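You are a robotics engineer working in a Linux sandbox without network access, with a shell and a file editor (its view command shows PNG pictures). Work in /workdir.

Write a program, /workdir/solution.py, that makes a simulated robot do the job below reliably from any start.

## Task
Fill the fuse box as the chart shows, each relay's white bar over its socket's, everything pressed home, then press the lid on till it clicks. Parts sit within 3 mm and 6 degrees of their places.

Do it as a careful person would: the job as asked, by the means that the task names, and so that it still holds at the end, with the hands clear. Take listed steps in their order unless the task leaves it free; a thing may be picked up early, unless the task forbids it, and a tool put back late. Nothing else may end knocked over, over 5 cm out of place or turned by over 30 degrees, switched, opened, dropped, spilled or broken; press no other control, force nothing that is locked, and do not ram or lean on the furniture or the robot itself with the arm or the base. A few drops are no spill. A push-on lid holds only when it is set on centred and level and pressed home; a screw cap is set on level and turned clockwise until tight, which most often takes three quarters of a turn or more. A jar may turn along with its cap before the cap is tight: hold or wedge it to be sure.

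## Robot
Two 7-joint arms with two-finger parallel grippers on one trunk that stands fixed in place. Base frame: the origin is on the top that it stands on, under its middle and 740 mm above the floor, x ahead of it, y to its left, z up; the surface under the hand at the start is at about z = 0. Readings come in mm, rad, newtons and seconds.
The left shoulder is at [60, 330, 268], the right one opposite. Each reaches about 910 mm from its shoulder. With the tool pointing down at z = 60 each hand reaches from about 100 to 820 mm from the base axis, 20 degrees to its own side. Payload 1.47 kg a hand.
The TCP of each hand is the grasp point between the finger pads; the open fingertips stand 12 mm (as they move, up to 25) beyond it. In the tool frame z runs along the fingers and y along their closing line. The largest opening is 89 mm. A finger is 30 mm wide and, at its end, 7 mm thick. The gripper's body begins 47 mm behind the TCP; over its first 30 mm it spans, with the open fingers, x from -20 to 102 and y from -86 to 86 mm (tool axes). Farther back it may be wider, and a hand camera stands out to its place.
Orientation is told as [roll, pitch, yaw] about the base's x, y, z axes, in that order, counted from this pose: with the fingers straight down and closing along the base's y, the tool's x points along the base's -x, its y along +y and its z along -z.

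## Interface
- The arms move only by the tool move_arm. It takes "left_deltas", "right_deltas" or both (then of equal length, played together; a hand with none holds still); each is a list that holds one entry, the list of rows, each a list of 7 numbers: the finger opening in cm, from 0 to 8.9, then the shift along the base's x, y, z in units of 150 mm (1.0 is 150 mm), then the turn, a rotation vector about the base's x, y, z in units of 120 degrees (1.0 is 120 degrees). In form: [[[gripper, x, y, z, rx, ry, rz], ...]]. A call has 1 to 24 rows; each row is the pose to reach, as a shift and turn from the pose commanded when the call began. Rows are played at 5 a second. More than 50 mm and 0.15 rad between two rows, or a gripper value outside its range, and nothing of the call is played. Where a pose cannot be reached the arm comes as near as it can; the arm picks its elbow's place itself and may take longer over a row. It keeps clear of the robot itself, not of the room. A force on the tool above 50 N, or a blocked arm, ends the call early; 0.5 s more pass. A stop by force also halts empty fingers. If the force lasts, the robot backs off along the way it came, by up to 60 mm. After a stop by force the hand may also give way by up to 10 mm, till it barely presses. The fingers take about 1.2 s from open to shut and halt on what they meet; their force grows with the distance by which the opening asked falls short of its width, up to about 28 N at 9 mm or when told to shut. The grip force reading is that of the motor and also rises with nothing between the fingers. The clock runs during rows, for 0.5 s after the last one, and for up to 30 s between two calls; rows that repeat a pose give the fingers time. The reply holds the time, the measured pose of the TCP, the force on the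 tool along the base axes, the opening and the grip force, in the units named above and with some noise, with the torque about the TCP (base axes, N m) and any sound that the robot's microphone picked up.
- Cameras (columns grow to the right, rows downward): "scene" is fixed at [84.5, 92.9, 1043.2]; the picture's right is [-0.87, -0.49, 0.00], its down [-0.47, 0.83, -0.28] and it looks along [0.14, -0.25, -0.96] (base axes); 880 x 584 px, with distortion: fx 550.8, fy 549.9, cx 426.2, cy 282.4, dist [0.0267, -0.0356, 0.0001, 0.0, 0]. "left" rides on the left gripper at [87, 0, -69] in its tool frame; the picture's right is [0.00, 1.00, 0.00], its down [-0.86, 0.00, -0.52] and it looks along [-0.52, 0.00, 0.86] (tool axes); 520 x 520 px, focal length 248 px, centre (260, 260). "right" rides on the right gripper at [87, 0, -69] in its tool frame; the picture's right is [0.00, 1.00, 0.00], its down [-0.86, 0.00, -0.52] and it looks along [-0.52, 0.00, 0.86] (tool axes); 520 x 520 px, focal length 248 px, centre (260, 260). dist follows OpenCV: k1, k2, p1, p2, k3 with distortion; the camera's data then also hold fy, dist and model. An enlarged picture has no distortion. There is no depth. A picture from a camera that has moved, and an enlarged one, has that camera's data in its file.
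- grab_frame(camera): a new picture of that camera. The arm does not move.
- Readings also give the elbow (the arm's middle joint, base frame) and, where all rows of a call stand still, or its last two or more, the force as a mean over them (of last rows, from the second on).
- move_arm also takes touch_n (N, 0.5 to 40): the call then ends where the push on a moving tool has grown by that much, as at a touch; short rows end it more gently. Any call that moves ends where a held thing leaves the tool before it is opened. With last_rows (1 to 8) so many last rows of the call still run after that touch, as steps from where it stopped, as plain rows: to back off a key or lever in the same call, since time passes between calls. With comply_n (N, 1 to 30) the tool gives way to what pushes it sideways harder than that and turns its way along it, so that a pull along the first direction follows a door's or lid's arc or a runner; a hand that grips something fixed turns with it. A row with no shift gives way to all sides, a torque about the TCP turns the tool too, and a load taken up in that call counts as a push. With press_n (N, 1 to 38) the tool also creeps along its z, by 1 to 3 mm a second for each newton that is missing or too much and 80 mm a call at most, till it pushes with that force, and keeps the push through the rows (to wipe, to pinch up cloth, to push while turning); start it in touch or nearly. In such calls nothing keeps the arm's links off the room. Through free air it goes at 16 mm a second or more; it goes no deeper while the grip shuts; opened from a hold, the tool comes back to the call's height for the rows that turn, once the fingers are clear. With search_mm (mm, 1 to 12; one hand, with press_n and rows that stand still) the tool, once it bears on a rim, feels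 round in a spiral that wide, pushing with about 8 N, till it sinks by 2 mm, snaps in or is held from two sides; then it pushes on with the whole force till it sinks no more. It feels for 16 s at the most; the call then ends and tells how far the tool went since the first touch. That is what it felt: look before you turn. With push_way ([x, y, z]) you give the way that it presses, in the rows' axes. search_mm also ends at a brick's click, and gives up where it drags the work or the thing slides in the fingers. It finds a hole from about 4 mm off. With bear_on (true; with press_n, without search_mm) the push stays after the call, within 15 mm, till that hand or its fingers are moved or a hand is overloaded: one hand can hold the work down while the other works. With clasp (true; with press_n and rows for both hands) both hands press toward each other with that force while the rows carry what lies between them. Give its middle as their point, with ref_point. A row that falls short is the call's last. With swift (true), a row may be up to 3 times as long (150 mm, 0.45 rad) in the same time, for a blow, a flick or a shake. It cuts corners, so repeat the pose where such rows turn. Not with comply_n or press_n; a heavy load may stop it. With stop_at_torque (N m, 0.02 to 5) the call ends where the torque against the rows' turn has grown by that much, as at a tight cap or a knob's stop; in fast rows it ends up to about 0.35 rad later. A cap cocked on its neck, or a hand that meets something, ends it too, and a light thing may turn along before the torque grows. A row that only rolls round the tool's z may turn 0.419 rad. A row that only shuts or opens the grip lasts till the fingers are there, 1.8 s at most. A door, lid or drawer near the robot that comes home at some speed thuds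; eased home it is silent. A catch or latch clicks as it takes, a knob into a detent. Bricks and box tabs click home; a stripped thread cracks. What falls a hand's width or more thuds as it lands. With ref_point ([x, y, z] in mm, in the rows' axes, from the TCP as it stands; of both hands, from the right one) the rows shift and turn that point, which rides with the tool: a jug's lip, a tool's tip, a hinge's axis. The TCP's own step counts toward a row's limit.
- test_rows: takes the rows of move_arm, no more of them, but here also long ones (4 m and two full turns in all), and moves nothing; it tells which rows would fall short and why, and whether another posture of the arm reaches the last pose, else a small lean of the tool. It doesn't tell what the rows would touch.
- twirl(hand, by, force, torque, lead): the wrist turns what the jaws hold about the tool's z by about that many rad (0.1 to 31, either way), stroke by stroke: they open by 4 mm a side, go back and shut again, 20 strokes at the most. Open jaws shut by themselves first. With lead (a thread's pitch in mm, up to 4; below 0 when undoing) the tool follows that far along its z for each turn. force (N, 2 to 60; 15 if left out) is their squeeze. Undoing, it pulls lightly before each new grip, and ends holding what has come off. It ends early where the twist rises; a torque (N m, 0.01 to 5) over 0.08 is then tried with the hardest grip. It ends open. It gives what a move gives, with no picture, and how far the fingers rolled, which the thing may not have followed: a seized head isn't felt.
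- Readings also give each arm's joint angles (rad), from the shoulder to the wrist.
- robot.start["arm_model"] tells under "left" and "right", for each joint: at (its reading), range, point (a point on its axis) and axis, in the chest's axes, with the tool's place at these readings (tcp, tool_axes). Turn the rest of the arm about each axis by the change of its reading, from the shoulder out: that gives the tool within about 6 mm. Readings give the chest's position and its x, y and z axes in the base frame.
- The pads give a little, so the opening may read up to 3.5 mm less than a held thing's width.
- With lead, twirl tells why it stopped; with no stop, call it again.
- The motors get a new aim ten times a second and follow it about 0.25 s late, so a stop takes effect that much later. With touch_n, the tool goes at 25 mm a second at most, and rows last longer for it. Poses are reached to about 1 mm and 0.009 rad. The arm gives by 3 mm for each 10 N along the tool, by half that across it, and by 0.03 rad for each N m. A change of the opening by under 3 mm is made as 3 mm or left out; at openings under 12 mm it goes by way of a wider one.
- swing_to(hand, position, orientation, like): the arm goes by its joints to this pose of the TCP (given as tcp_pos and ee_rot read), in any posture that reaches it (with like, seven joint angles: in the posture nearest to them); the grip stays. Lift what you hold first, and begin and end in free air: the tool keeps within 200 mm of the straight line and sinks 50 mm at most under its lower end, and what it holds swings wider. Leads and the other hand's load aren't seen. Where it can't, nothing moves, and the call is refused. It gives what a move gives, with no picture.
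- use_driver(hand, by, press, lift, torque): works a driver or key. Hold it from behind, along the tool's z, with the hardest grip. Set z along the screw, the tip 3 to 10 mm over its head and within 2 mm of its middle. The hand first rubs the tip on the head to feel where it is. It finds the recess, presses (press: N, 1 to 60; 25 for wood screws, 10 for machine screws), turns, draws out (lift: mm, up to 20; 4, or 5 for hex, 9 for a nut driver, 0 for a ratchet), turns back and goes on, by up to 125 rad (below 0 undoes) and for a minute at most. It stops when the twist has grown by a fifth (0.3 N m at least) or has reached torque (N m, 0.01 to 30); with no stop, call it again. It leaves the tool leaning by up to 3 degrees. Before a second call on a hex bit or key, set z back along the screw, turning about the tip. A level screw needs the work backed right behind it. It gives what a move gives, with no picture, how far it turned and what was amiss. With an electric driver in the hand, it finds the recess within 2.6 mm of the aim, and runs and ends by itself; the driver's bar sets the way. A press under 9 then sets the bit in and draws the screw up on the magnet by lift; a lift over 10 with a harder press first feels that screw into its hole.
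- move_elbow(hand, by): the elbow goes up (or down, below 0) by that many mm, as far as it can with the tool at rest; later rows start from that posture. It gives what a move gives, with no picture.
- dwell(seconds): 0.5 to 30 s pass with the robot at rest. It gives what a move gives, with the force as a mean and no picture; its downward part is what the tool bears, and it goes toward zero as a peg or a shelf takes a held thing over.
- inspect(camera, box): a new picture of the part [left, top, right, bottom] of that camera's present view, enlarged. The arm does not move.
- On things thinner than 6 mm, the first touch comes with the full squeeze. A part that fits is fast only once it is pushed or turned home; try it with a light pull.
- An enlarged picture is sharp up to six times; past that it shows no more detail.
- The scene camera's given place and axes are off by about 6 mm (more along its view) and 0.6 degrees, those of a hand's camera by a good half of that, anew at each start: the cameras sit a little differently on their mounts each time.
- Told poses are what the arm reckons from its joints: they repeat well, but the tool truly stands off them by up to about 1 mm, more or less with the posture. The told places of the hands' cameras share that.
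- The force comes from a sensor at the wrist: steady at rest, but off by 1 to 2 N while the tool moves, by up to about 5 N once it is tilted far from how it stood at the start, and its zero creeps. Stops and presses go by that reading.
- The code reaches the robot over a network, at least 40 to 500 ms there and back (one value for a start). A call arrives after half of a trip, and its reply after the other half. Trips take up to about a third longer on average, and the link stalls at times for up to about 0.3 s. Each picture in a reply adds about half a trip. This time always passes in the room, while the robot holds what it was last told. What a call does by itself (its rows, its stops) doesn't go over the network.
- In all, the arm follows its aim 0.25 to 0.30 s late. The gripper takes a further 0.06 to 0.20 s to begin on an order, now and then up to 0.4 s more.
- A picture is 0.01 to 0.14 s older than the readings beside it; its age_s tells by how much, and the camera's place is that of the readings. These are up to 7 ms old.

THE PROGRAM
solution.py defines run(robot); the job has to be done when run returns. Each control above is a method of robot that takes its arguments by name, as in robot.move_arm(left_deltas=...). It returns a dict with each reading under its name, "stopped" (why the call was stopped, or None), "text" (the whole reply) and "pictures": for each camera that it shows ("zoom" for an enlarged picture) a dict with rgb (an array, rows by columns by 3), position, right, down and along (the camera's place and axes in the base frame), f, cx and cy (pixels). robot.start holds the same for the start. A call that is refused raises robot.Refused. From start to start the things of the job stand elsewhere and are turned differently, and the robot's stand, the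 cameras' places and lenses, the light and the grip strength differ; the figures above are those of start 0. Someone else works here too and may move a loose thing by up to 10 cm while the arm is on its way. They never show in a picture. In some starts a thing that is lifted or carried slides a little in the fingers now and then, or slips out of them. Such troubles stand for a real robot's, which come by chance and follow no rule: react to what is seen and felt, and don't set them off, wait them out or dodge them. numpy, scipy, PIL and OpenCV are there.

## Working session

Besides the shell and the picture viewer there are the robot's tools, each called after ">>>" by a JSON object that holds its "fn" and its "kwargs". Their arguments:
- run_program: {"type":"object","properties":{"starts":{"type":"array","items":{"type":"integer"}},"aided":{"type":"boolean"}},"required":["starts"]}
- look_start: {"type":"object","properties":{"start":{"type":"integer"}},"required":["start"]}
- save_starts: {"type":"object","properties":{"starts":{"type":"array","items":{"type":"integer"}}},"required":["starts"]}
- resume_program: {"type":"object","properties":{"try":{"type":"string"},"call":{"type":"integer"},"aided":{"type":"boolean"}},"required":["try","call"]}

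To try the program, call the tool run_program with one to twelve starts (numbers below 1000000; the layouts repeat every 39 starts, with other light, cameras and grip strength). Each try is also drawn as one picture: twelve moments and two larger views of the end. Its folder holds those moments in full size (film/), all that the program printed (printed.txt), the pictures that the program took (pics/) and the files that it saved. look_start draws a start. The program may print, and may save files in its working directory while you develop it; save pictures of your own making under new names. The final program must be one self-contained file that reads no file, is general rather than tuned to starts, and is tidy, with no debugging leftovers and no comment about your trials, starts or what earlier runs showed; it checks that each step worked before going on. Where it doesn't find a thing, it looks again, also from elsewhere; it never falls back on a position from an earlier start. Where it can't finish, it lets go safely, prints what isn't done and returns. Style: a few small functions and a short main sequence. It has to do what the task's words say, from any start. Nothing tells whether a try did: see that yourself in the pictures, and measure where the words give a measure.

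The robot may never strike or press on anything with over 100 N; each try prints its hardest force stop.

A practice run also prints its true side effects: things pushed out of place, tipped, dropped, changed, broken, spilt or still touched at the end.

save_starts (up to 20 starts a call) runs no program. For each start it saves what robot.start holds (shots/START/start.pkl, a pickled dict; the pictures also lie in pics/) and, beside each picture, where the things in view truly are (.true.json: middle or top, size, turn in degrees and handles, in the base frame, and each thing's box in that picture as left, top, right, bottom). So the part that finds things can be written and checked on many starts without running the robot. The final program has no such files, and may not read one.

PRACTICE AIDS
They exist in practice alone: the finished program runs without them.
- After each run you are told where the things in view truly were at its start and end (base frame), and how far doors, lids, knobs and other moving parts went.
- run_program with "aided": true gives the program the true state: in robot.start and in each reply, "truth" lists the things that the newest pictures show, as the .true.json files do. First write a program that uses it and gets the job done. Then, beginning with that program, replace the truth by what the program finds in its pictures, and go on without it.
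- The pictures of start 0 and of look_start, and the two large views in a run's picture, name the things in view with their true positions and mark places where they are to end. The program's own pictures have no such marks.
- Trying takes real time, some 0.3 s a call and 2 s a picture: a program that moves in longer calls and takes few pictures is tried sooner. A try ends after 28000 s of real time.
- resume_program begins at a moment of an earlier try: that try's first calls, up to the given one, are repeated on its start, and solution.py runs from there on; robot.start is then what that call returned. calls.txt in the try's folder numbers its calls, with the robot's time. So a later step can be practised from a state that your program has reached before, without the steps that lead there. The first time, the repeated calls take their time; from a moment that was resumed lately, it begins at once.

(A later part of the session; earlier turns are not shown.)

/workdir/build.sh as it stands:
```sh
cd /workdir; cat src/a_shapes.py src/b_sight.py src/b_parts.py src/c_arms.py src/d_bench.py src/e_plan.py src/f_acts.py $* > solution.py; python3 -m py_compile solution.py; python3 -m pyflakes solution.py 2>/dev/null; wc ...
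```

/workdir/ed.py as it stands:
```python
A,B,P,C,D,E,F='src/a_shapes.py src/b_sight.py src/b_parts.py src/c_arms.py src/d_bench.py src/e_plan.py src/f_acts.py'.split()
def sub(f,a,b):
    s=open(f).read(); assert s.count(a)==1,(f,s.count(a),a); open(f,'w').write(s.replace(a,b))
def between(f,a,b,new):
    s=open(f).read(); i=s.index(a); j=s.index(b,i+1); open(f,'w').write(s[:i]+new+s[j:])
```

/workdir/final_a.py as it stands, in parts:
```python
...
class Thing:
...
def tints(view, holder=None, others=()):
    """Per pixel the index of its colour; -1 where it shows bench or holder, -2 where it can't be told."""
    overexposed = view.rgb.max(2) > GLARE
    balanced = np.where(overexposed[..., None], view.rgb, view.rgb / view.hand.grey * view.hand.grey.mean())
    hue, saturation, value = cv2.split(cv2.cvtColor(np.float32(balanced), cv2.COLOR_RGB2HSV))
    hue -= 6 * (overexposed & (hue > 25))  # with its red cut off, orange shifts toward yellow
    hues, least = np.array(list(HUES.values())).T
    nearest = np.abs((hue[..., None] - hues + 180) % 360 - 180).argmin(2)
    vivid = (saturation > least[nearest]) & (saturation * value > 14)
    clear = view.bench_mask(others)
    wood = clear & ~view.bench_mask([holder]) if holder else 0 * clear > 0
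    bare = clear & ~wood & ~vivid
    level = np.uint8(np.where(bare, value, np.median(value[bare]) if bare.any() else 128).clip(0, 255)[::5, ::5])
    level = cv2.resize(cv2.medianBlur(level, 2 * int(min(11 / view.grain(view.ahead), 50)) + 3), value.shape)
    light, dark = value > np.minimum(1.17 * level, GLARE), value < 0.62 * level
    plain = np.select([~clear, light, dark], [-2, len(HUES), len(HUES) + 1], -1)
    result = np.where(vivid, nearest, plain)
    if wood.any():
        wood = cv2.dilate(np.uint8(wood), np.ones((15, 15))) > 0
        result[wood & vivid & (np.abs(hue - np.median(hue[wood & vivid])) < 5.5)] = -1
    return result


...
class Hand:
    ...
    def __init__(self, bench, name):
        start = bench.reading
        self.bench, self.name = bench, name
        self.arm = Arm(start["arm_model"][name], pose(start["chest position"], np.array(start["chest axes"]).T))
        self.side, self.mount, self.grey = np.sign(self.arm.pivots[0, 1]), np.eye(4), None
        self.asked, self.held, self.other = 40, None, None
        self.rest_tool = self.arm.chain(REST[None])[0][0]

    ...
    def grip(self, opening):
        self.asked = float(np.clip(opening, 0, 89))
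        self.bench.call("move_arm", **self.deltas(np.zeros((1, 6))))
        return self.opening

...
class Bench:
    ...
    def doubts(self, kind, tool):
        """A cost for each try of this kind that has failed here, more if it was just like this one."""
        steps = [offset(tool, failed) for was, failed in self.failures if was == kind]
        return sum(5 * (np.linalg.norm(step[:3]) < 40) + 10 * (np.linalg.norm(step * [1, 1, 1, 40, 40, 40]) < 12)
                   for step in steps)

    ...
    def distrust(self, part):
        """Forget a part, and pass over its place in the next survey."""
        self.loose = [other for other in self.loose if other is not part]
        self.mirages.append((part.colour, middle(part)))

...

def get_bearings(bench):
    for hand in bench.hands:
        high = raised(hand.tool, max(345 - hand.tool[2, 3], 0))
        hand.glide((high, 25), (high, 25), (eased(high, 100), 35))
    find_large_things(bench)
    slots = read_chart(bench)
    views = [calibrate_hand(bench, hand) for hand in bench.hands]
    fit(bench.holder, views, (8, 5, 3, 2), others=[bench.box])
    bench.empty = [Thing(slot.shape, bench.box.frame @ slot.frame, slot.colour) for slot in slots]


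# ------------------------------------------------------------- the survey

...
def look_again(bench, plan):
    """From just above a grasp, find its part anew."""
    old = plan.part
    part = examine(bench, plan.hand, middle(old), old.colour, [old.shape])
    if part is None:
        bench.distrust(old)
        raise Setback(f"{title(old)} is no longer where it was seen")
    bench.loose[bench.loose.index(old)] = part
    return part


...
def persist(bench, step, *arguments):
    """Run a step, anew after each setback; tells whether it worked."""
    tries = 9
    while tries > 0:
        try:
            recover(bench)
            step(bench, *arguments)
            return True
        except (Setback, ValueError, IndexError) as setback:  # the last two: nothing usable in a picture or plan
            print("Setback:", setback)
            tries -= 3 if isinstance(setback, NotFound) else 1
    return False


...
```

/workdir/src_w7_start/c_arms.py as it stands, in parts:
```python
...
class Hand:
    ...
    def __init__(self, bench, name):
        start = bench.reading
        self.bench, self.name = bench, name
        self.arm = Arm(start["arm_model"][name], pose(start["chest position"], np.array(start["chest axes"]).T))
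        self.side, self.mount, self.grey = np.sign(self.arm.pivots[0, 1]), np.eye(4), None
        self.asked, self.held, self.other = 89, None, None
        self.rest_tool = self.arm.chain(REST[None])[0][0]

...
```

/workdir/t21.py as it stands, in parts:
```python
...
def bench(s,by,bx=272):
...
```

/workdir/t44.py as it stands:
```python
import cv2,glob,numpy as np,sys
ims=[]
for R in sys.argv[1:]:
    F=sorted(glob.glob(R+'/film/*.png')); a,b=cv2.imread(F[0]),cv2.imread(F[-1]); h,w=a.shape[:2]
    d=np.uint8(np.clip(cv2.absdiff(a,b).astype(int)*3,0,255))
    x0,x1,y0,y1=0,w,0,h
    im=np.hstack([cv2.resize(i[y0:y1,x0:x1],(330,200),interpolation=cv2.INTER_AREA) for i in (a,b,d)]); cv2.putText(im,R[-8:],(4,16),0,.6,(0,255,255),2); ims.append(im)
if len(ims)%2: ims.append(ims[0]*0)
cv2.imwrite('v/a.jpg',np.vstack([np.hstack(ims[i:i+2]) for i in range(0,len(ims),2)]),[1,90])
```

View /workdir/v/a.jpg

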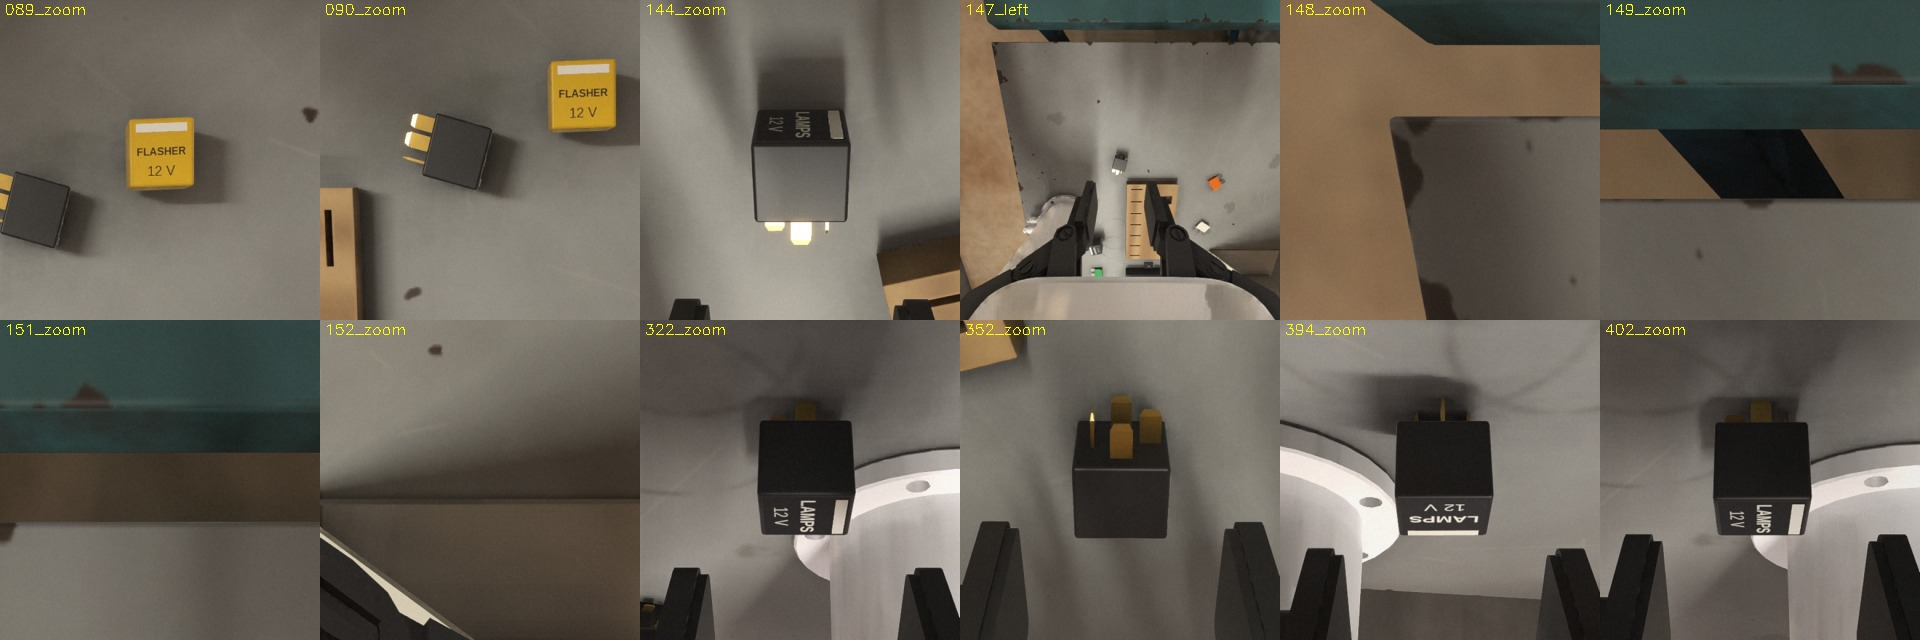

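```bash
cd /workdir; cp -r src src_final_a; python3 - <<'E'
from ed import *
sub(P,'''    if wood.any():
        wood = cv2.dilate(np.uint8(wood), np.ones((15, 15))) > 0
        result[wood & vivid & (np.abs(hue - np.median(hue[wood & vivid])) < 5.5)] = -1
''','''    wood = vivid & (cv2.dilate(np.uint8(wood), np.ones((15, 15))) > 0)
    if wood.any():
        result[wood & (np.abs(hue - np.median(hue[wood])) < 5.5)] = -1
''')
sub(F,'''        except (Setback, ValueError, IndexError) as setback:  # the last two: nothing usable in a picture or plan
''','''        except (Setback, ValueError, IndexError, cv2.error) as setback:  # also: nothing usable in a picture or plan
''')
sub(C,'self.asked, self.held, self.other = 40, None, None','self.asked, self.held, self.other = 89, None, None')
sub(D,'''    bench.empty = [Thing(slot.shape, bench.box.frame @ slot.frame, slot.colour) for slot in slots]
''','''    bench.empty = [Thing(slot.shape, bench.box.frame @ slot.frame, slot.colour) for slot in slots]
    for hand in bench.hands:
        hand.grip(40)
''')
sub(F,'''    if part is None:
        bench.distrust(old)
        raise''','''    if part is None:
        bench.loose.remove(old)
        if bench.doubts(plan.kind, plan.tool) > 15:  # not the first failure at this place
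            bench.distrust(old)
        raise''')
sub(D,'''def get_bearings(bench):
''','''def get_bearings(bench):
    """Raise the hands, find the large things, read the chart and work out where the sockets are."""
''')
E
sh build.sh; awk 'length>120' solution.py; cp solution.py final_b.py; diff final_a.py final_b.py; grep -n "def look_again" -A14 solution.py
```

```text
1730 solution.py
503a504
>     wood = vivid & (cv2.dilate(np.uint8(wood), np.ones((15, 15))) > 0)
505,506c506
<         wood = cv2.dilate(np.uint8(wood), np.ones((15, 15))) > 0
<         result[wood & vivid & (np.abs(hue - np.median(hue[wood & vivid])) < 5.5)] = -1
---
>         result[wood & (np.abs(hue - np.median(hue[wood])) < 5.5)] = -1
689c689
<         self.asked, self.held, self.other = 40, None, None
---
>         self.asked, self.held, self.other = 89, None, None
1064a1065
>     """Raise the hands, find the large things, read the chart and work out where the sockets are."""
1072a1074,1075
>     for hand in bench.hands:
>         hand.grip(40)
1324c1327,1329
<         bench.distrust(old)
---
>         bench.loose.remove(old)
>         if bench.doubts(plan.kind, plan.tool) > 15:  # not the first failure at this place
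>             bench.distrust(old)
1686c1691
<         except (Setback, ValueError, IndexError) as setback:  # the last two: nothing usable in a picture or plan
---
>         except (Setback, ValueError, IndexError, cv2.error) as setback:  # also: nothing usable in a picture or plan
1322:def look_again(bench, plan):
1323-    """From just above a grasp, find its part anew."""
1324-    old = plan.part
1325-    part = examine(bench, plan.hand, middle(old), old.colour, [old.shape])
1326-    if part is None:
1327-        bench.loose.remove(old)
1328-        if bench.doubts(plan.kind, plan.tool) > 15:  # not the first failure at this place
1329-            bench.distrust(old)
1330-        raise Setback(f"{title(old)} is no longer where it was seen")
1331-    bench.loose[bench.loose.index(old)] = part
1332-    return part
1333-
1334-
1335-def approach(bench, parts):
1336-    """Bring a hand over one of the parts; returns a plan that a close look bears out."""
```

>>> {"fn": "run_program", "kwargs": {"starts": [210,211,212,213,214,215,216,217,218,219]}}

```text
start 210: the program ran to its end; ended at 813 s after 404 calls; force stops 0; side effects: none; picture: runs/048_start210/film.png
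truly, at the start (base frame, mm): yellow blade fuse middle [136.0, 87.0, 4.0], turned 79.0 degrees; red blade fuse middle [269.0, 280.0, 4.0], turned -2.0 degrees; green blade fuse middle [114.0, -156.0, 4.0], turned -167.0 degrees; blue blade fuse middle [229.0, -306.0, 4.0], turned 41.0 degrees; orange blade fuse middle [166.0, 168.0, 4.0], turned -85.0 degrees; green blade fuse middle [116.0, 249.0, 4.0], turned 23.0 degrees; white blade fuse middle [165.0, -80.0, 4.0], turned -178.0 degrees; lamp relay middle [45.0, 110.0, 19.0], turned 85.0 degrees; flasher relay middle [126.0, -25.0, 19.0], turned -67.0 degrees; lamp relay middle [296.0, -9.0, 19.0], turned -127.0 degrees; horn relay middle [389.0, 118.0, 19.0], turned 56.0 degrees; fuse box lid middle [214.0, -484.0, 39.0], turned 107.0 degrees; fuse chart middle [600.0, -95.0, 133.0], turned -85.0 degrees; black wire spool middle [715.0, 190.0, 35.0], turned 90.0 degrees
truly, at the end (base frame, mm): yellow blade fuse middle [245.0, -59.0, 50.0], turned -90.0 degrees; red blade fuse middle [245.0, -86.0, 50.0], turned 90.0 degrees; green blade fuse middle [245.0, -113.0, 50.0], turned -90.0 degrees; blue blade fuse middle [245.0, -140.0, 50.0], turned 90.0 degrees; orange blade fuse middle [245.0, -167.0, 50.0], turned 90.0 degrees; green blade fuse middle [245.0, -194.0, 50.0], turned 90.0 degrees; white blade fuse middle [245.0, -221.0, 50.0], turned -90.0 degrees; lamp relay middle [307.0, -65.0, 53.0], turned -90.0 degrees; flasher relay middle [307.0, -115.0, 54.0], turned -90.0 degrees; lamp relay middle [307.0, -165.0, 53.0], turned -90.0 degrees; horn relay middle [307.0, -215.0, 53.0], turned -90.0 degrees; fuse box lid middle [272.0, -140.0, 61.0], turned 90.0 degrees; torch middle [700.0, -660.0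, 22.0], turned -40.0 degrees
The box is filled and closed.

start 211: the program ran to its end; ended at 1060 s after 488 calls; force stops 0; side effects: none; picture: runs/048_start211/film.png
truly, at the start (base frame, mm): yellow blade fuse middle [267.0, 187.0, 4.0], turned 17.0 degrees; red blade fuse middle [76.0, -132.0, 4.0], turned 58.0 degrees; green blade fuse middle [222.0, -107.0, 4.0], turned 55.0 degrees; blue blade fuse middle [387.0, -107.0, 4.0], turned -140.0 degrees; orange blade fuse middle [154.0, -267.0, 4.0], turned 40.0 degrees; green blade fuse middle [164.0, -96.0, 4.0], turned 159.0 degrees; white blade fuse middle [178.0, 158.0, 4.0], turned 27.0 degrees; lamp relay middle [150.0, 82.0, 19.0], turned -116.0 degrees; flasher relay middle [135.0, -153.0, 19.0], turned -160.0 degrees; horn relay middle [402.0, 75.0, 19.0], turned 58.0 degrees; fuse box lid middle [243.0, -503.0, 39.0], turned 46.0 degrees; red wire spool middle [720.0, 310.0, 35.0], turned 90.0 degrees; yellow wire spool middle [735.0, 200.0, 35.0], turned 90.0 degrees; fuse chart middle [642.0, -211.0, 133.0], turned -101.0 degrees; black wire spool middle [715.0, 90.0, 35.0], turned 90.0 degrees
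truly, at the end (base frame, mm): yellow blade fuse middle [245.0, -159.0, 50.0], turned 90.0 degrees; red blade fuse middle [245.0, -186.0, 50.0], turned -90.0 degrees; green blade fuse middle [245.0, -213.0, 50.0], turned -90.0 degrees; blue blade fuse middle [245.0, -240.0, 50.0], turned 90.0 degrees; orange blade fuse middle [245.0, -267.0, 50.0], turned 90.0 degrees; green blade fuse middle [245.0, -294.0, 50.0], turned -90.0 degrees; white blade fuse middle [245.0, -321.0, 50.0], turned 90.0 degrees; lamp relay middle [307.0, -165.0, 53.0], turned -90.0 degrees; flasher relay middle [307.0, -215.0, 53.0], turned -90.0 degrees; lamp relay middle [307.0, -265.0, 53.0], turned -90.0 degrees; horn relay middle [307.0, -314.0, 54.0], turned -90.0 degrees; fuse box lid middle [272.0, -240.0, 61.0], turned 90.0 degrees; notebook middle [660.0, 680.0, 7.0], turned -102.0 degrees; torch middle [700.0, -760.0, 22.0], turned -40.0 degrees; insulating tape middle [710.0, -600.0, 10.0], turned -90.0 degrees
truly, parts that move: brown mailer right lid wing turns from 90 (shut) to 0 (open) degrees: 0 at the start, 0 to 0 on the way, 0 at the end
The box is filled and closed.

start 212: the program ran to its end; ended at 1017 s after 468 calls; force stops 0; side effects: none; picture: runs/048_start212/film.png
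truly, at the start (base frame, mm): yellow blade fuse middle [407.0, 143.0, 4.0], turned 96.0 degrees; red blade fuse middle [363.0, 246.0, 4.0], turned -1.0 degrees; blue blade fuse middle [392.0, -63.0, 4.0], turned 153.0 degrees; orange blade fuse middle [133.0, 36.0, 4.0], turned 19.0 degrees; green blade fuse middle [188.0, 176.0, 4.0], turned 106.0 degrees; white blade fuse middle [81.0, 103.0, 4.0], turned 96.0 degrees; lamp relay middle [142.0, 91.0, 19.0], turned 75.0 degrees; flasher relay middle [398.0, 72.0, 19.0], turned -93.0 degrees; lamp relay middle [154.0, 252.0, 19.0], turned 7.0 degrees; fuse box lid middle [172.0, -157.0, 39.0], turned 148.0 degrees; fuse chart middle [595.0, 83.0, 133.0], turned -79.0 degrees; black wire spool middle [715.0, 390.0, 35.0], turned 90.0 degrees; yellow wire spool middle [735.0, 500.0, 35.0], turned 90.0 degrees
truly, at the end (base frame, mm): yellow blade fuse middle [245.0, 141.0, 50.0], turned -90.0 degrees; red blade fuse middle [245.0, 114.0, 50.0], turned 90.0 degrees; green blade fuse middle [245.0, 6.0, 50.0], turned -90.0 degrees; blue blade fuse middle [245.0, 60.0, 50.0], turned 90.0 degrees; orange blade fuse middle [245.0, 33.0, 50.0], turned 90.0 degrees; green blade fuse middle [245.0, 87.0, 50.0], turned 90.0 degrees; white blade fuse middle [245.0, -21.0, 50.0], turned -90.0 degrees; lamp relay middle [307.0, 35.0, 54.0], turned -90.0 degrees; flasher relay middle [307.0, 85.0, 53.0], turned -89.0 degrees; lamp relay middle [307.0, 134.0, 53.0], turned -90.0 degrees; horn relay middle [307.0, -15.0, 53.0], turned -90.0 degrees; fuse box lid middle [272.0, 60.0, 61.0], turned -90.0 degrees; red wire spool middle [720.0, 610.0, 35.0], turned 90.0 degrees
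The box is filled and closed.

start 213: the program ran to its end; ended at 892 s after 462 calls; force stops 0; side effects: none; picture: runs/048_start213/film.png
truly, at the start (base frame, mm): yellow blade fuse middle [496.0, 107.0, 4.0], turned -95.0 degrees; red blade fuse middle [116.0, -79.0, 4.0], turned -100.0 degrees; green blade fuse middle [453.0, 206.0, 4.0], turned 2.0 degrees; blue blade fuse middle [389.0, -192.0, 9.0], turned -158.0 degrees; orange blade fuse middle [124.0, 24.0, 4.0], turned -154.0 degrees; green blade fuse middle [118.0, -136.0, 4.0], turned -31.0 degrees; white blade fuse middle [148.0, -76.0, 4.0], turned -91.0 degrees; lamp relay middle [454.0, 36.0, 19.0], turned 65.0 degrees; flasher relay middle [379.0, 28.0, 19.0], turned 91.0 degrees; lamp relay middle [252.0, 323.0, 19.0], turned 163.0 degrees; horn relay middle [74.0, 102.0, 19.0], turned 14.0 degrees; fuse box lid middle [319.0, -397.0, 39.0], turned -179.0 degrees; fuse chart middle [592.0, -226.0, 133.0], turned -75.0 degrees
truly, at the end (base frame, mm): yellow blade fuse middle [245.0, -59.0, 50.0], turned 90.0 degrees; red blade fuse middle [245.0, -86.0, 50.0], turned -90.0 degrees; green blade fuse middle [245.0, -113.0, 50.0], turned 90.0 degrees; blue blade fuse middle [245.0, -140.0, 50.0], turned -90.0 degrees; orange blade fuse middle [245.0, -167.0, 50.0], turned -90.0 degrees; green blade fuse middle [245.0, -194.0, 50.0], turned -90.0 degrees; white blade fuse middle [245.0, -221.0, 50.0], turned 90.0 degrees; lamp relay middle [307.0, -65.0, 53.0], turned -90.0 degrees; flasher relay middle [307.0, -115.0, 53.0], turned -89.0 degrees; lamp relay middle [306.0, -165.0, 54.0], turned -90.0 degrees; horn relay middle [307.0, -215.0, 53.0], turned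 -90.0 degrees; fuse box lid middle [272.0, -140.0, 61.0], turned 90.0 degrees; notebook middle [660.0, 780.0, 7.0], turned -102.0 degrees; torch middle [700.0, -660.0, 22.0], turned -40.0 degrees
Setback: the fingers got no proper hold of the blue relay
The box is filled and closed.

start 214: the program ran to its end; ended at 882 s after 455 calls; force stops 0; side effects: none; picture: runs/048_start214/film.png
truly, at the start (base frame, mm): yellow blade fuse middle [398.0, -161.0, 4.0], turned -25.0 degrees; red blade fuse middle [463.0, 211.0, 4.0], turned 66.0 degrees; green blade fuse middle [180.0, -7.0, 4.0], turned 101.0 degrees; blue blade fuse middle [63.0, 103.0, 4.0], turned -56.0 degrees; orange blade fuse middle [93.0, -45.0, 4.0], turned -29.0 degrees; green blade fuse middle [168.0, 140.0, 4.0], turned 115.0 degrees; white blade fuse middle [455.0, 146.0, 4.0], turned -176.0 degrees; lamp relay middle [135.0, 261.0, 19.0], turned 120.0 degrees; flasher relay middle [124.0, 45.0, 19.0], turned -159.0 degrees; lamp relay middle [383.0, -60.0, 19.0], turned 69.0 degrees; horn relay middle [278.0, -3.0, 16.0], turned 90.0 degrees; fuse box lid middle [268.0, -504.0, 39.0], turned 126.0 degrees; fuse chart middle [574.0, -212.0, 133.0], turned -84.0 degrees; black wire spool middle [715.0, 190.0, 35.0], turned 90.0 degrees; yellow wire spool middle [735.0, 300.0, 35.0], turned 90.0 degrees
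truly, at the end (base frame, mm): yellow blade fuse middle [245.0, -59.0, 50.0], turned 90.0 degrees; red blade fuse middle [245.0, -86.0, 50.0], turned -90.0 degrees; green blade fuse middle [245.0, -113.0, 50.0], turned -90.0 degrees; blue blade fuse middle [245.0, -140.0, 50.0], turned 90.0 degrees; orange blade fuse middle [245.0, -167.0, 50.0], turned -90.0 degrees; green blade fuse middle [245.0, -194.0, 50.0], turned 90.0 degrees; white blade fuse middle [245.0, -221.0, 50.0], turned 90.0 degrees; lamp relay middle [307.0, -165.0, 53.0], turned -89.0 degrees; flasher relay middle [307.0, -115.0, 53.0], turned -90.0 degrees; lamp relay middle [307.0, -65.0, 53.0], turned -89.0 degrees; horn relay middle [307.0, -215.0, 53.0], turned -90.0 degrees; fuse box lid middle [272.0, -140.0, 61.0], turned 90.0 degrees; notebook middle [660.0, 780.0, 7.0], turned -102.0 degrees; torch middle [700.0, -660.0, 22.0], turned -40.0 degrees
The box is filled and closed.

start 215: the program ran to its end; ended at 954 s after 481 calls; force stops 0; side effects: none; picture: runs/048_start215/film.png
truly, at the start (base frame, mm): yellow blade fuse middle [413.0, -77.0, 4.0], turned -145.0 degrees; red blade fuse middle [378.0, 6.0, 4.0], turned -27.0 degrees; green blade fuse middle [141.0, 119.0, 4.0], turned 150.0 degrees; blue blade fuse middle [165.0, -227.0, 4.0], turned -38.0 degrees; orange blade fuse middle [383.0, -164.0, 4.0], turned 97.0 degrees; green blade fuse middle [197.0, 193.0, 4.0], turned 78.0 degrees; white blade fuse middle [160.0, 9.0, 4.0], turned 77.0 degrees; lamp relay middle [467.0, 82.0, 19.0], turned 8.0 degrees; flasher relay middle [160.0, -78.0, 19.0], turned -80.0 degrees; lamp relay middle [376.0, -362.0, 14.0], turned 46.0 degrees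; horn relay middle [379.0, -216.0, 19.0], turned 101.0 degrees; fuse box lid middle [175.0, -527.0, 39.0], turned 31.0 degrees; fuse chart middle [588.0, -306.0, 133.0], turned -103.0 degrees; black wire spool middle [715.0, 90.0, 35.0], turned 90.0 degrees
truly, at the end (base frame, mm): yellow blade fuse middle [245.0, -159.0, 50.0], turned -90.0 degrees; red blade fuse middle [245.0, -186.0, 50.0], turned 90.0 degrees; green blade fuse middle [245.0, -213.0, 50.0], turned 90.0 degrees; blue blade fuse middle [245.0, -240.0, 50.0], turned 90.0 degrees; orange blade fuse middle [245.0, -267.0, 50.0], turned 90.0 degrees; green blade fuse middle [245.0, -294.0, 50.0], turned 90.0 degrees; white blade fuse middle [245.0, -321.0, 50.0], turned 90.0 degrees; lamp relay middle [307.0, -164.0, 54.0], turned -90.0 degrees; flasher relay middle [307.0, -214.0, 54.0], turned -90.0 degrees; lamp relay middle [307.0, -264.0, 54.0], turned -90.0 degrees; horn relay middle [307.0, -314.0, 54.0], turned -90.0 degrees; fuse box lid middle [272.0, -240.0, 61.0], turned 90.0 degrees; notebook middle [660.0, 680.0, 7.0], turned -102.0 degrees; torch middle [700.0, -760.0, 22.0], turned -40.0 degrees; insulating tape middle [710.0, -600.0, 10.0], turned -90.0 degrees
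Setback: the left arm can't get down to the blue fuse
The box is filled and closed.

start 216: the program ran to its end; ended at 761 s after 411 calls; force stops 0; side effects: none; picture: runs/048_start216/film.png
truly, at the start (base frame, mm): yellow blade fuse middle [153.0, -66.0, 4.0], turned -84.0 degrees; red blade fuse middle [170.0, 86.0, 4.0], turned -59.0 degrees; green blade fuse middle [406.0, 311.0, 4.0], turned -104.0 degrees; blue blade fuse middle [193.0, -315.0, 4.0], turned -51.0 degrees; orange blade fuse middle [153.0, 187.0, 4.0], turned -5.0 degrees; green blade fuse middle [372.0, 137.0, 4.0], turned -78.0 degrees; white blade fuse middle [142.0, 24.0, 4.0], turned -173.0 degrees; lamp relay middle [100.0, -94.0, 19.0], turned 124.0 degrees; flasher relay middle [261.0, 317.0, 19.0], turned -147.0 degrees; lamp relay middle [482.0, 154.0, 19.0], turned -19.0 degrees; horn relay middle [435.0, -30.0, 19.0], turned 133.0 degrees; fuse box lid middle [232.0, -516.0, 39.0], turned -106.0 degrees; black wire spool middle [715.0, 190.0, 35.0], turned 90.0 degrees; fuse chart middle [633.0, -203.0, 133.0], turned -73.0 degrees; yellow wire spool middle [735.0, 300.0, 35.0], turned 90.0 degrees; red wire spool middle [720.0, 410.0, 35.0], turned 90.0 degrees
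truly, at the end (base frame, mm): yellow blade fuse middle [245.0, -59.0, 50.0], turned 90.0 degrees; red blade fuse middle [245.0, -86.0, 50.0], turned 90.0 degrees; green blade fuse middle [245.0, -113.0, 50.0], turned -90.0 degrees; blue blade fuse middle [245.0, -140.0, 50.0], turned -90.0 degrees; orange blade fuse middle [245.0, -167.0, 50.0], turned 90.0 degrees; green blade fuse middle [245.0, -194.0, 50.0], turned -90.0 degrees; white blade fuse middle [245.0, -221.0, 50.0], turned 90.0 degrees; lamp relay middle [307.0, -164.0, 54.0], turned -90.0 degrees; flasher relay middle [306.0, -115.0, 54.0], turned -90.0 degrees; lamp relay middle [307.0, -64.0, 53.0], turned -90.0 degrees; horn relay middle [307.0, -214.0, 54.0], turned -90.0 degrees; fuse box lid middle [272.0, -140.0, 61.0], turned -90.0 degrees; notebook middle [660.0, 780.0, 7.0], turned -102.0 degrees; torch middle [700.0, -660.0, 22.0], turned -40.0 degrees
The box is filled and closed.

start 217: the program ran to its end; ended at 935 s after 477 calls; force stops 0; side effects: none; picture: runs/048_start217/film.png
truly, at the start (base frame, mm): yellow blade fuse middle [120.0, 38.0, 4.0], turned -162.0 degrees; red blade fuse middle [395.0, -110.0, 4.0], turned -175.0 degrees; green blade fuse middle [229.0, 167.0, 4.0], turned 114.0 degrees; blue blade fuse middle [360.0, 80.0, 4.0], turned 2.0 degrees; orange blade fuse middle [142.0, -66.0, 4.0], turned 144.0 degrees; green blade fuse middle [169.0, 4.0, 4.0], turned 66.0 degrees; white blade fuse middle [376.0, 146.0, 4.0], turned 102.0 degrees; lamp relay middle [183.0, -281.0, 19.0], turned -126.0 degrees; flasher relay middle [429.0, 40.0, 19.0], turned -48.0 degrees; lamp relay middle [377.0, -198.0, 14.0], turned 77.0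 degrees; horn relay middle [157.0, -207.0, 19.0], turned 2.0 degrees; fuse box lid middle [181.0, -489.0, 39.0], turned -17.0 degrees; fuse chart middle [560.0, -313.0, 133.0], turned -97.0 degrees
truly, at the end (base frame, mm): yellow blade fuse middle [245.0, -159.0, 50.0], turned 90.0 degrees; red blade fuse middle [245.0, -186.0, 50.0], turned -90.0 degrees; green blade fuse middle [245.0, -213.0, 50.0], turned 90.0 degrees; blue blade fuse middle [245.0, -240.0, 50.0], turned 90.0 degrees; orange blade fuse middle [245.0, -267.0, 50.0], turned 90.0 degrees; green blade fuse middle [245.0, -294.0, 50.0], turned 90.0 degrees; white blade fuse middle [245.0, -321.0, 50.0], turned 90.0 degrees; lamp relay middle [307.0, -264.0, 54.0], turned -90.0 degrees; flasher relay middle [307.0, -214.0, 54.0], turned -90.0 degrees; lamp relay middle [307.0, -165.0, 53.0], turned -90.0 degrees; horn relay middle [307.0, -315.0, 53.0], turned -90.0 degrees; fuse box lid middle [272.0, -240.0, 61.0], turned -90.0 degrees; notebook middle [660.0, 680.0, 7.0], turned -102.0 degrees; torch middle [700.0, -760.0, 22.0], turned -40.0 degrees; insulating tape middle [710.0, -600.0, 10.0], turned -90.0 degrees; brush set carton middle [140.0, 770.0, 10.0], turned 7.0 degrees
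The box is filled and closed.

start 218: the program ran to its end; ended at 742 s after 421 calls; force stops 0; side effects: none; picture: runs/048_start218/film.png
truly, at the start (base frame, mm): yellow blade fuse middle [113.0, -41.0, 4.0], turned 129.0 degrees; red blade fuse middle [356.0, -151.0, 4.0], turned 25.0 degrees; green blade fuse middle [433.0, 75.0, 4.0], turned 79.0 degrees; blue blade fuse middle [53.0, -93.0, 4.0], turned 83.0 degrees; orange blade fuse middle [127.0, 166.0, 4.0], turned 78.0 degrees; green blade fuse middle [104.0, -123.0, 4.0], turned -75.0 degrees; white blade fuse middle [406.0, -86.0, 4.0], turned -34.0 degrees; lamp relay middle [439.0, -214.0, 19.0], turned -146.0 degrees; flasher relay middle [383.0, 8.0, 19.0], turned 8.0 degrees; lamp relay middle [316.0, 180.0, 19.0], turned 36.0 degrees; horn relay middle [347.0, -72.0, 19.0], turned 37.0 degrees; fuse box lid middle [410.0, -519.0, 39.0], turned -103.0 degrees; black wire spool middle [715.0, 90.0, 35.0], turned 90.0 degrees; fuse chart middle [648.0, -243.0, 133.0], turned -80.0 degrees; yellow wire spool middle [735.0, 200.0, 35.0], turned 90.0 degrees; red wire spool middle [720.0, 310.0, 35.0], turned 90.0 degrees
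truly, at the end (base frame, mm): yellow blade fuse middle [245.0, -159.0, 50.0], turned -90.0 degrees; red blade fuse middle [245.0, -186.0, 50.0], turned -90.0 degrees; green blade fuse middle [245.0, -294.0, 50.0], turned 90.0 degrees; blue blade fuse middle [245.0, -240.0, 50.0], turned 90.0 degrees; orange blade fuse middle [245.0, -267.0, 50.0], turned 90.0 degrees; green blade fuse middle [245.0, -213.0, 50.0], turned -90.0 degrees; white blade fuse middle [245.0, -321.0, 50.0], turned -90.0 degrees; lamp relay middle [307.0, -165.0, 54.0], turned -90.0 degrees; flasher relay middle [307.0, -214.0, 54.0], turned -90.0 degrees; lamp relay middle [307.0, -264.0, 54.0], turned -90.0 degrees; horn relay middle [307.0, -315.0, 53.0], turned -90.0 degrees; fuse box lid middle [272.0, -240.0, 61.0], turned -90.0 degrees; notebook middle [660.0, 680.0, 7.0], turned -102.0 degrees; torch middle [700.0, -760.0, 22.0], turned -40.0 degrees; insulating tape middle [710.0, -600.0, 10.0], turned -90.0 degrees
truly, parts that move: brown mailer right lid wing turns from 90 (shut) to 0 (open) degrees: 0 at the start, 0 to 0 on the way, 0 at the end
The box is filled and closed.

start 219: the program ran to its end; ended at 844 s after 412 calls; force stops 0; side effects: none; picture: runs/048_start219/film.png
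truly, at the start (base frame, mm): yellow blade fuse middle [164.0, 69.0, 4.0], turned 39.0 degrees; red blade fuse middle [104.0, 215.0, 4.0], turned -155.0 degrees; green blade fuse middle [224.0, 367.0, 4.0], turned 111.0 degrees; blue blade fuse middle [445.0, -87.0, 4.0], turned -68.0 degrees; orange blade fuse middle [384.0, 218.0, 4.0], turned -170.0 degrees; green blade fuse middle [390.0, -1.0, 4.0], turned 11.0 degrees; white blade fuse middle [160.0, -23.0, 4.0], turned 125.0 degrees; lamp relay middle [291.0, 401.0, 19.0], turned -108.0 degrees; flasher relay middle [84.0, 62.0, 19.0], turned -71.0 degrees; lamp relay middle [343.0, 84.0, 19.0], turned 95.0 degrees; horn relay middle [424.0, 78.0, 19.0], turned -21.0 degrees; fuse box lid middle [253.0, -326.0, 39.0], turned -52.0 degrees; fuse chart middle [627.0, -23.0, 133.0], turned -94.0 degrees; black wire spool middle [715.0, 290.0, 35.0], turned 90.0 degrees
truly, at the end (base frame, mm): yellow blade fuse middle [245.0, 41.0, 50.0], turned -90.0 degrees; red blade fuse middle [245.0, 14.0, 50.0], turned 90.0 degrees; green blade fuse middle [245.0, -94.0, 50.0], turned 90.0 degrees; blue blade fuse middle [245.0, -40.0, 50.0], turned 90.0 degrees; orange blade fuse middle [245.0, -67.0, 50.0], turned -90.0 degrees; green blade fuse middle [245.0, -13.0, 50.0], turned -90.0 degrees; white blade fuse middle [245.0, -121.0, 50.0], turned 90.0 degrees; lamp relay middle [307.0, 36.0, 53.0], turned -90.0 degrees; flasher relay middle [307.0, -14.0, 53.0], turned -90.0 degrees; lamp relay middle [307.0, -65.0, 53.0], turned -89.0 degrees; horn relay middle [307.0, -114.0, 54.0], turned -90.0 degrees; fuse box lid middle [272.0, -40.0, 61.0], turned -90.0 degrees; notebook middle [660.0, 880.0, 7.0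], turned -102.0 degrees; torch middle [700.0, -560.0, 22.0], turned -40.0 degrees
The box is filled and closed.
```

```bash
cd /workdir; python3 t44.py runs/048_*
```

```text
(no output)
```

View /workdir/v/a.jpg

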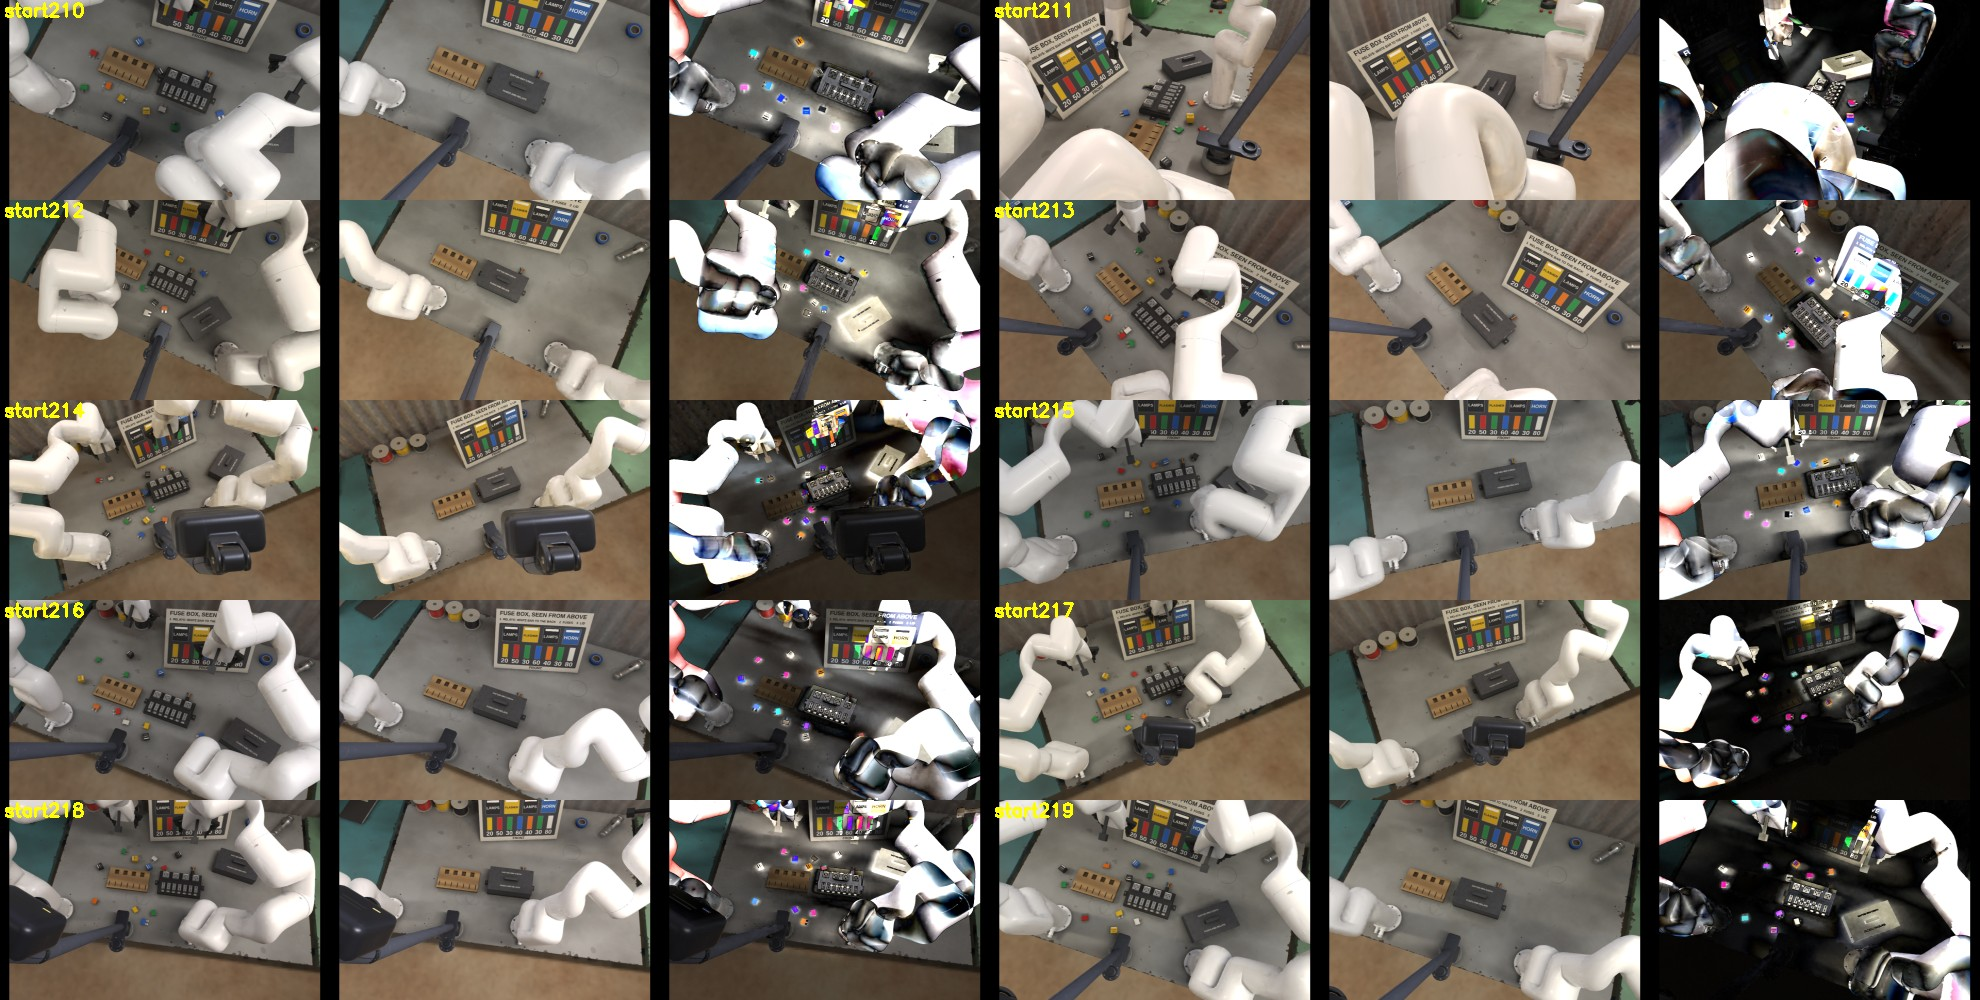

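```bash
cd /workdir && cmp solution.py final_b.py && echo same && wc -l solution.py && python3 -m py_compile solution.py && echo compiles && grep -nE "open\(|pickle|imwrite|\.save\(|truth|np\.load|json" solution.py | head; grep -nE "#" solution.py | head -60; ls runs | tail -25
```

```text
same
1730 solution.py
compiles
33:# ------------------------------------------------------------------ poses
83:# ----------------------------------------------------------------- shapes
188:# The chart's own frame lies in its face: x up the slope, y to the left.
232:# Where the chart may stand, as long as it has not been seen.
235:# ------------------------------------------------------------------ sight
422:# Per large thing: a picture feature, points where it is high, points where it
423:# is low, how the thing stands, and the turns to try.
469:# ---------------------------------------------------------- finding parts
471:# Per colour: its hue and the least saturation that counts as that colour.
474:# How the colours are printed on the chart.
477:# Pixel values above this are cut off by overexposure.
479:# The ways a part may rest: how far it is tipped from upright, and how it may be rolled about its own axis.
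492:    hue -= 6 * (overexposed & (hue > 25))  # with its red cut off, orange shifts toward yellow
605:# ------------------------------------------------------------------- arms
607:# Balls (centre in the tool frame, radius) that cover the wrist and the gripper.
770:            halfway[5] = np.copysign(max(abs(halfway[5]), 0.13), halfway[5])  # not with the wrist straight
910:# -------------------------------------------------------------- the bench
1034:    misses = np.linalg.norm(errors - 0.6 * errors.mean(-1, keepdims=True), axis=-1)  # shade counts less than hue
1078:# ------------------------------------------------------------- the survey
1137:        spare = tally(bench.loose) - tally(bench.empty)  # one of these may be the missing part, taken for another
1141:# -------------------------------------------------------- choosing a grasp
1144:# Heights on a part's body: up to where the first hand's pads reach, and down to where the second's.
1146:# How far the tool stands back to look at what it will grip, and how high it is when the arm swings.
1148:# What can be done with a part, and the least that it costs: plug it in, pass it to the
1149:# other hand for that, or first drag or lift it to a better place.
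1313:# ----------------------------------------------------------- moving parts
1328:        if bench.doubts(plan.kind, plan.tool) > 15:  # not the first failure at this place
1579:# ---------------------------------------------------------------- the lid
1667:# ----------------------------------------------------------- the whole job
1691:        except (Setback, ValueError, IndexError, cv2.error) as setback:  # also: nothing usable in a picture or plan
044_start183
044_start91
045_start1
045_start139
045_start17
046_start200
046_start201
047_start202
047_start203
047_start204
047_start205
047_start206
047_start207
047_start208
047_start209
048_start210
048_start211
048_start212
048_start213
048_start214
048_start215
048_start216
048_start217
048_start218
048_start219
```

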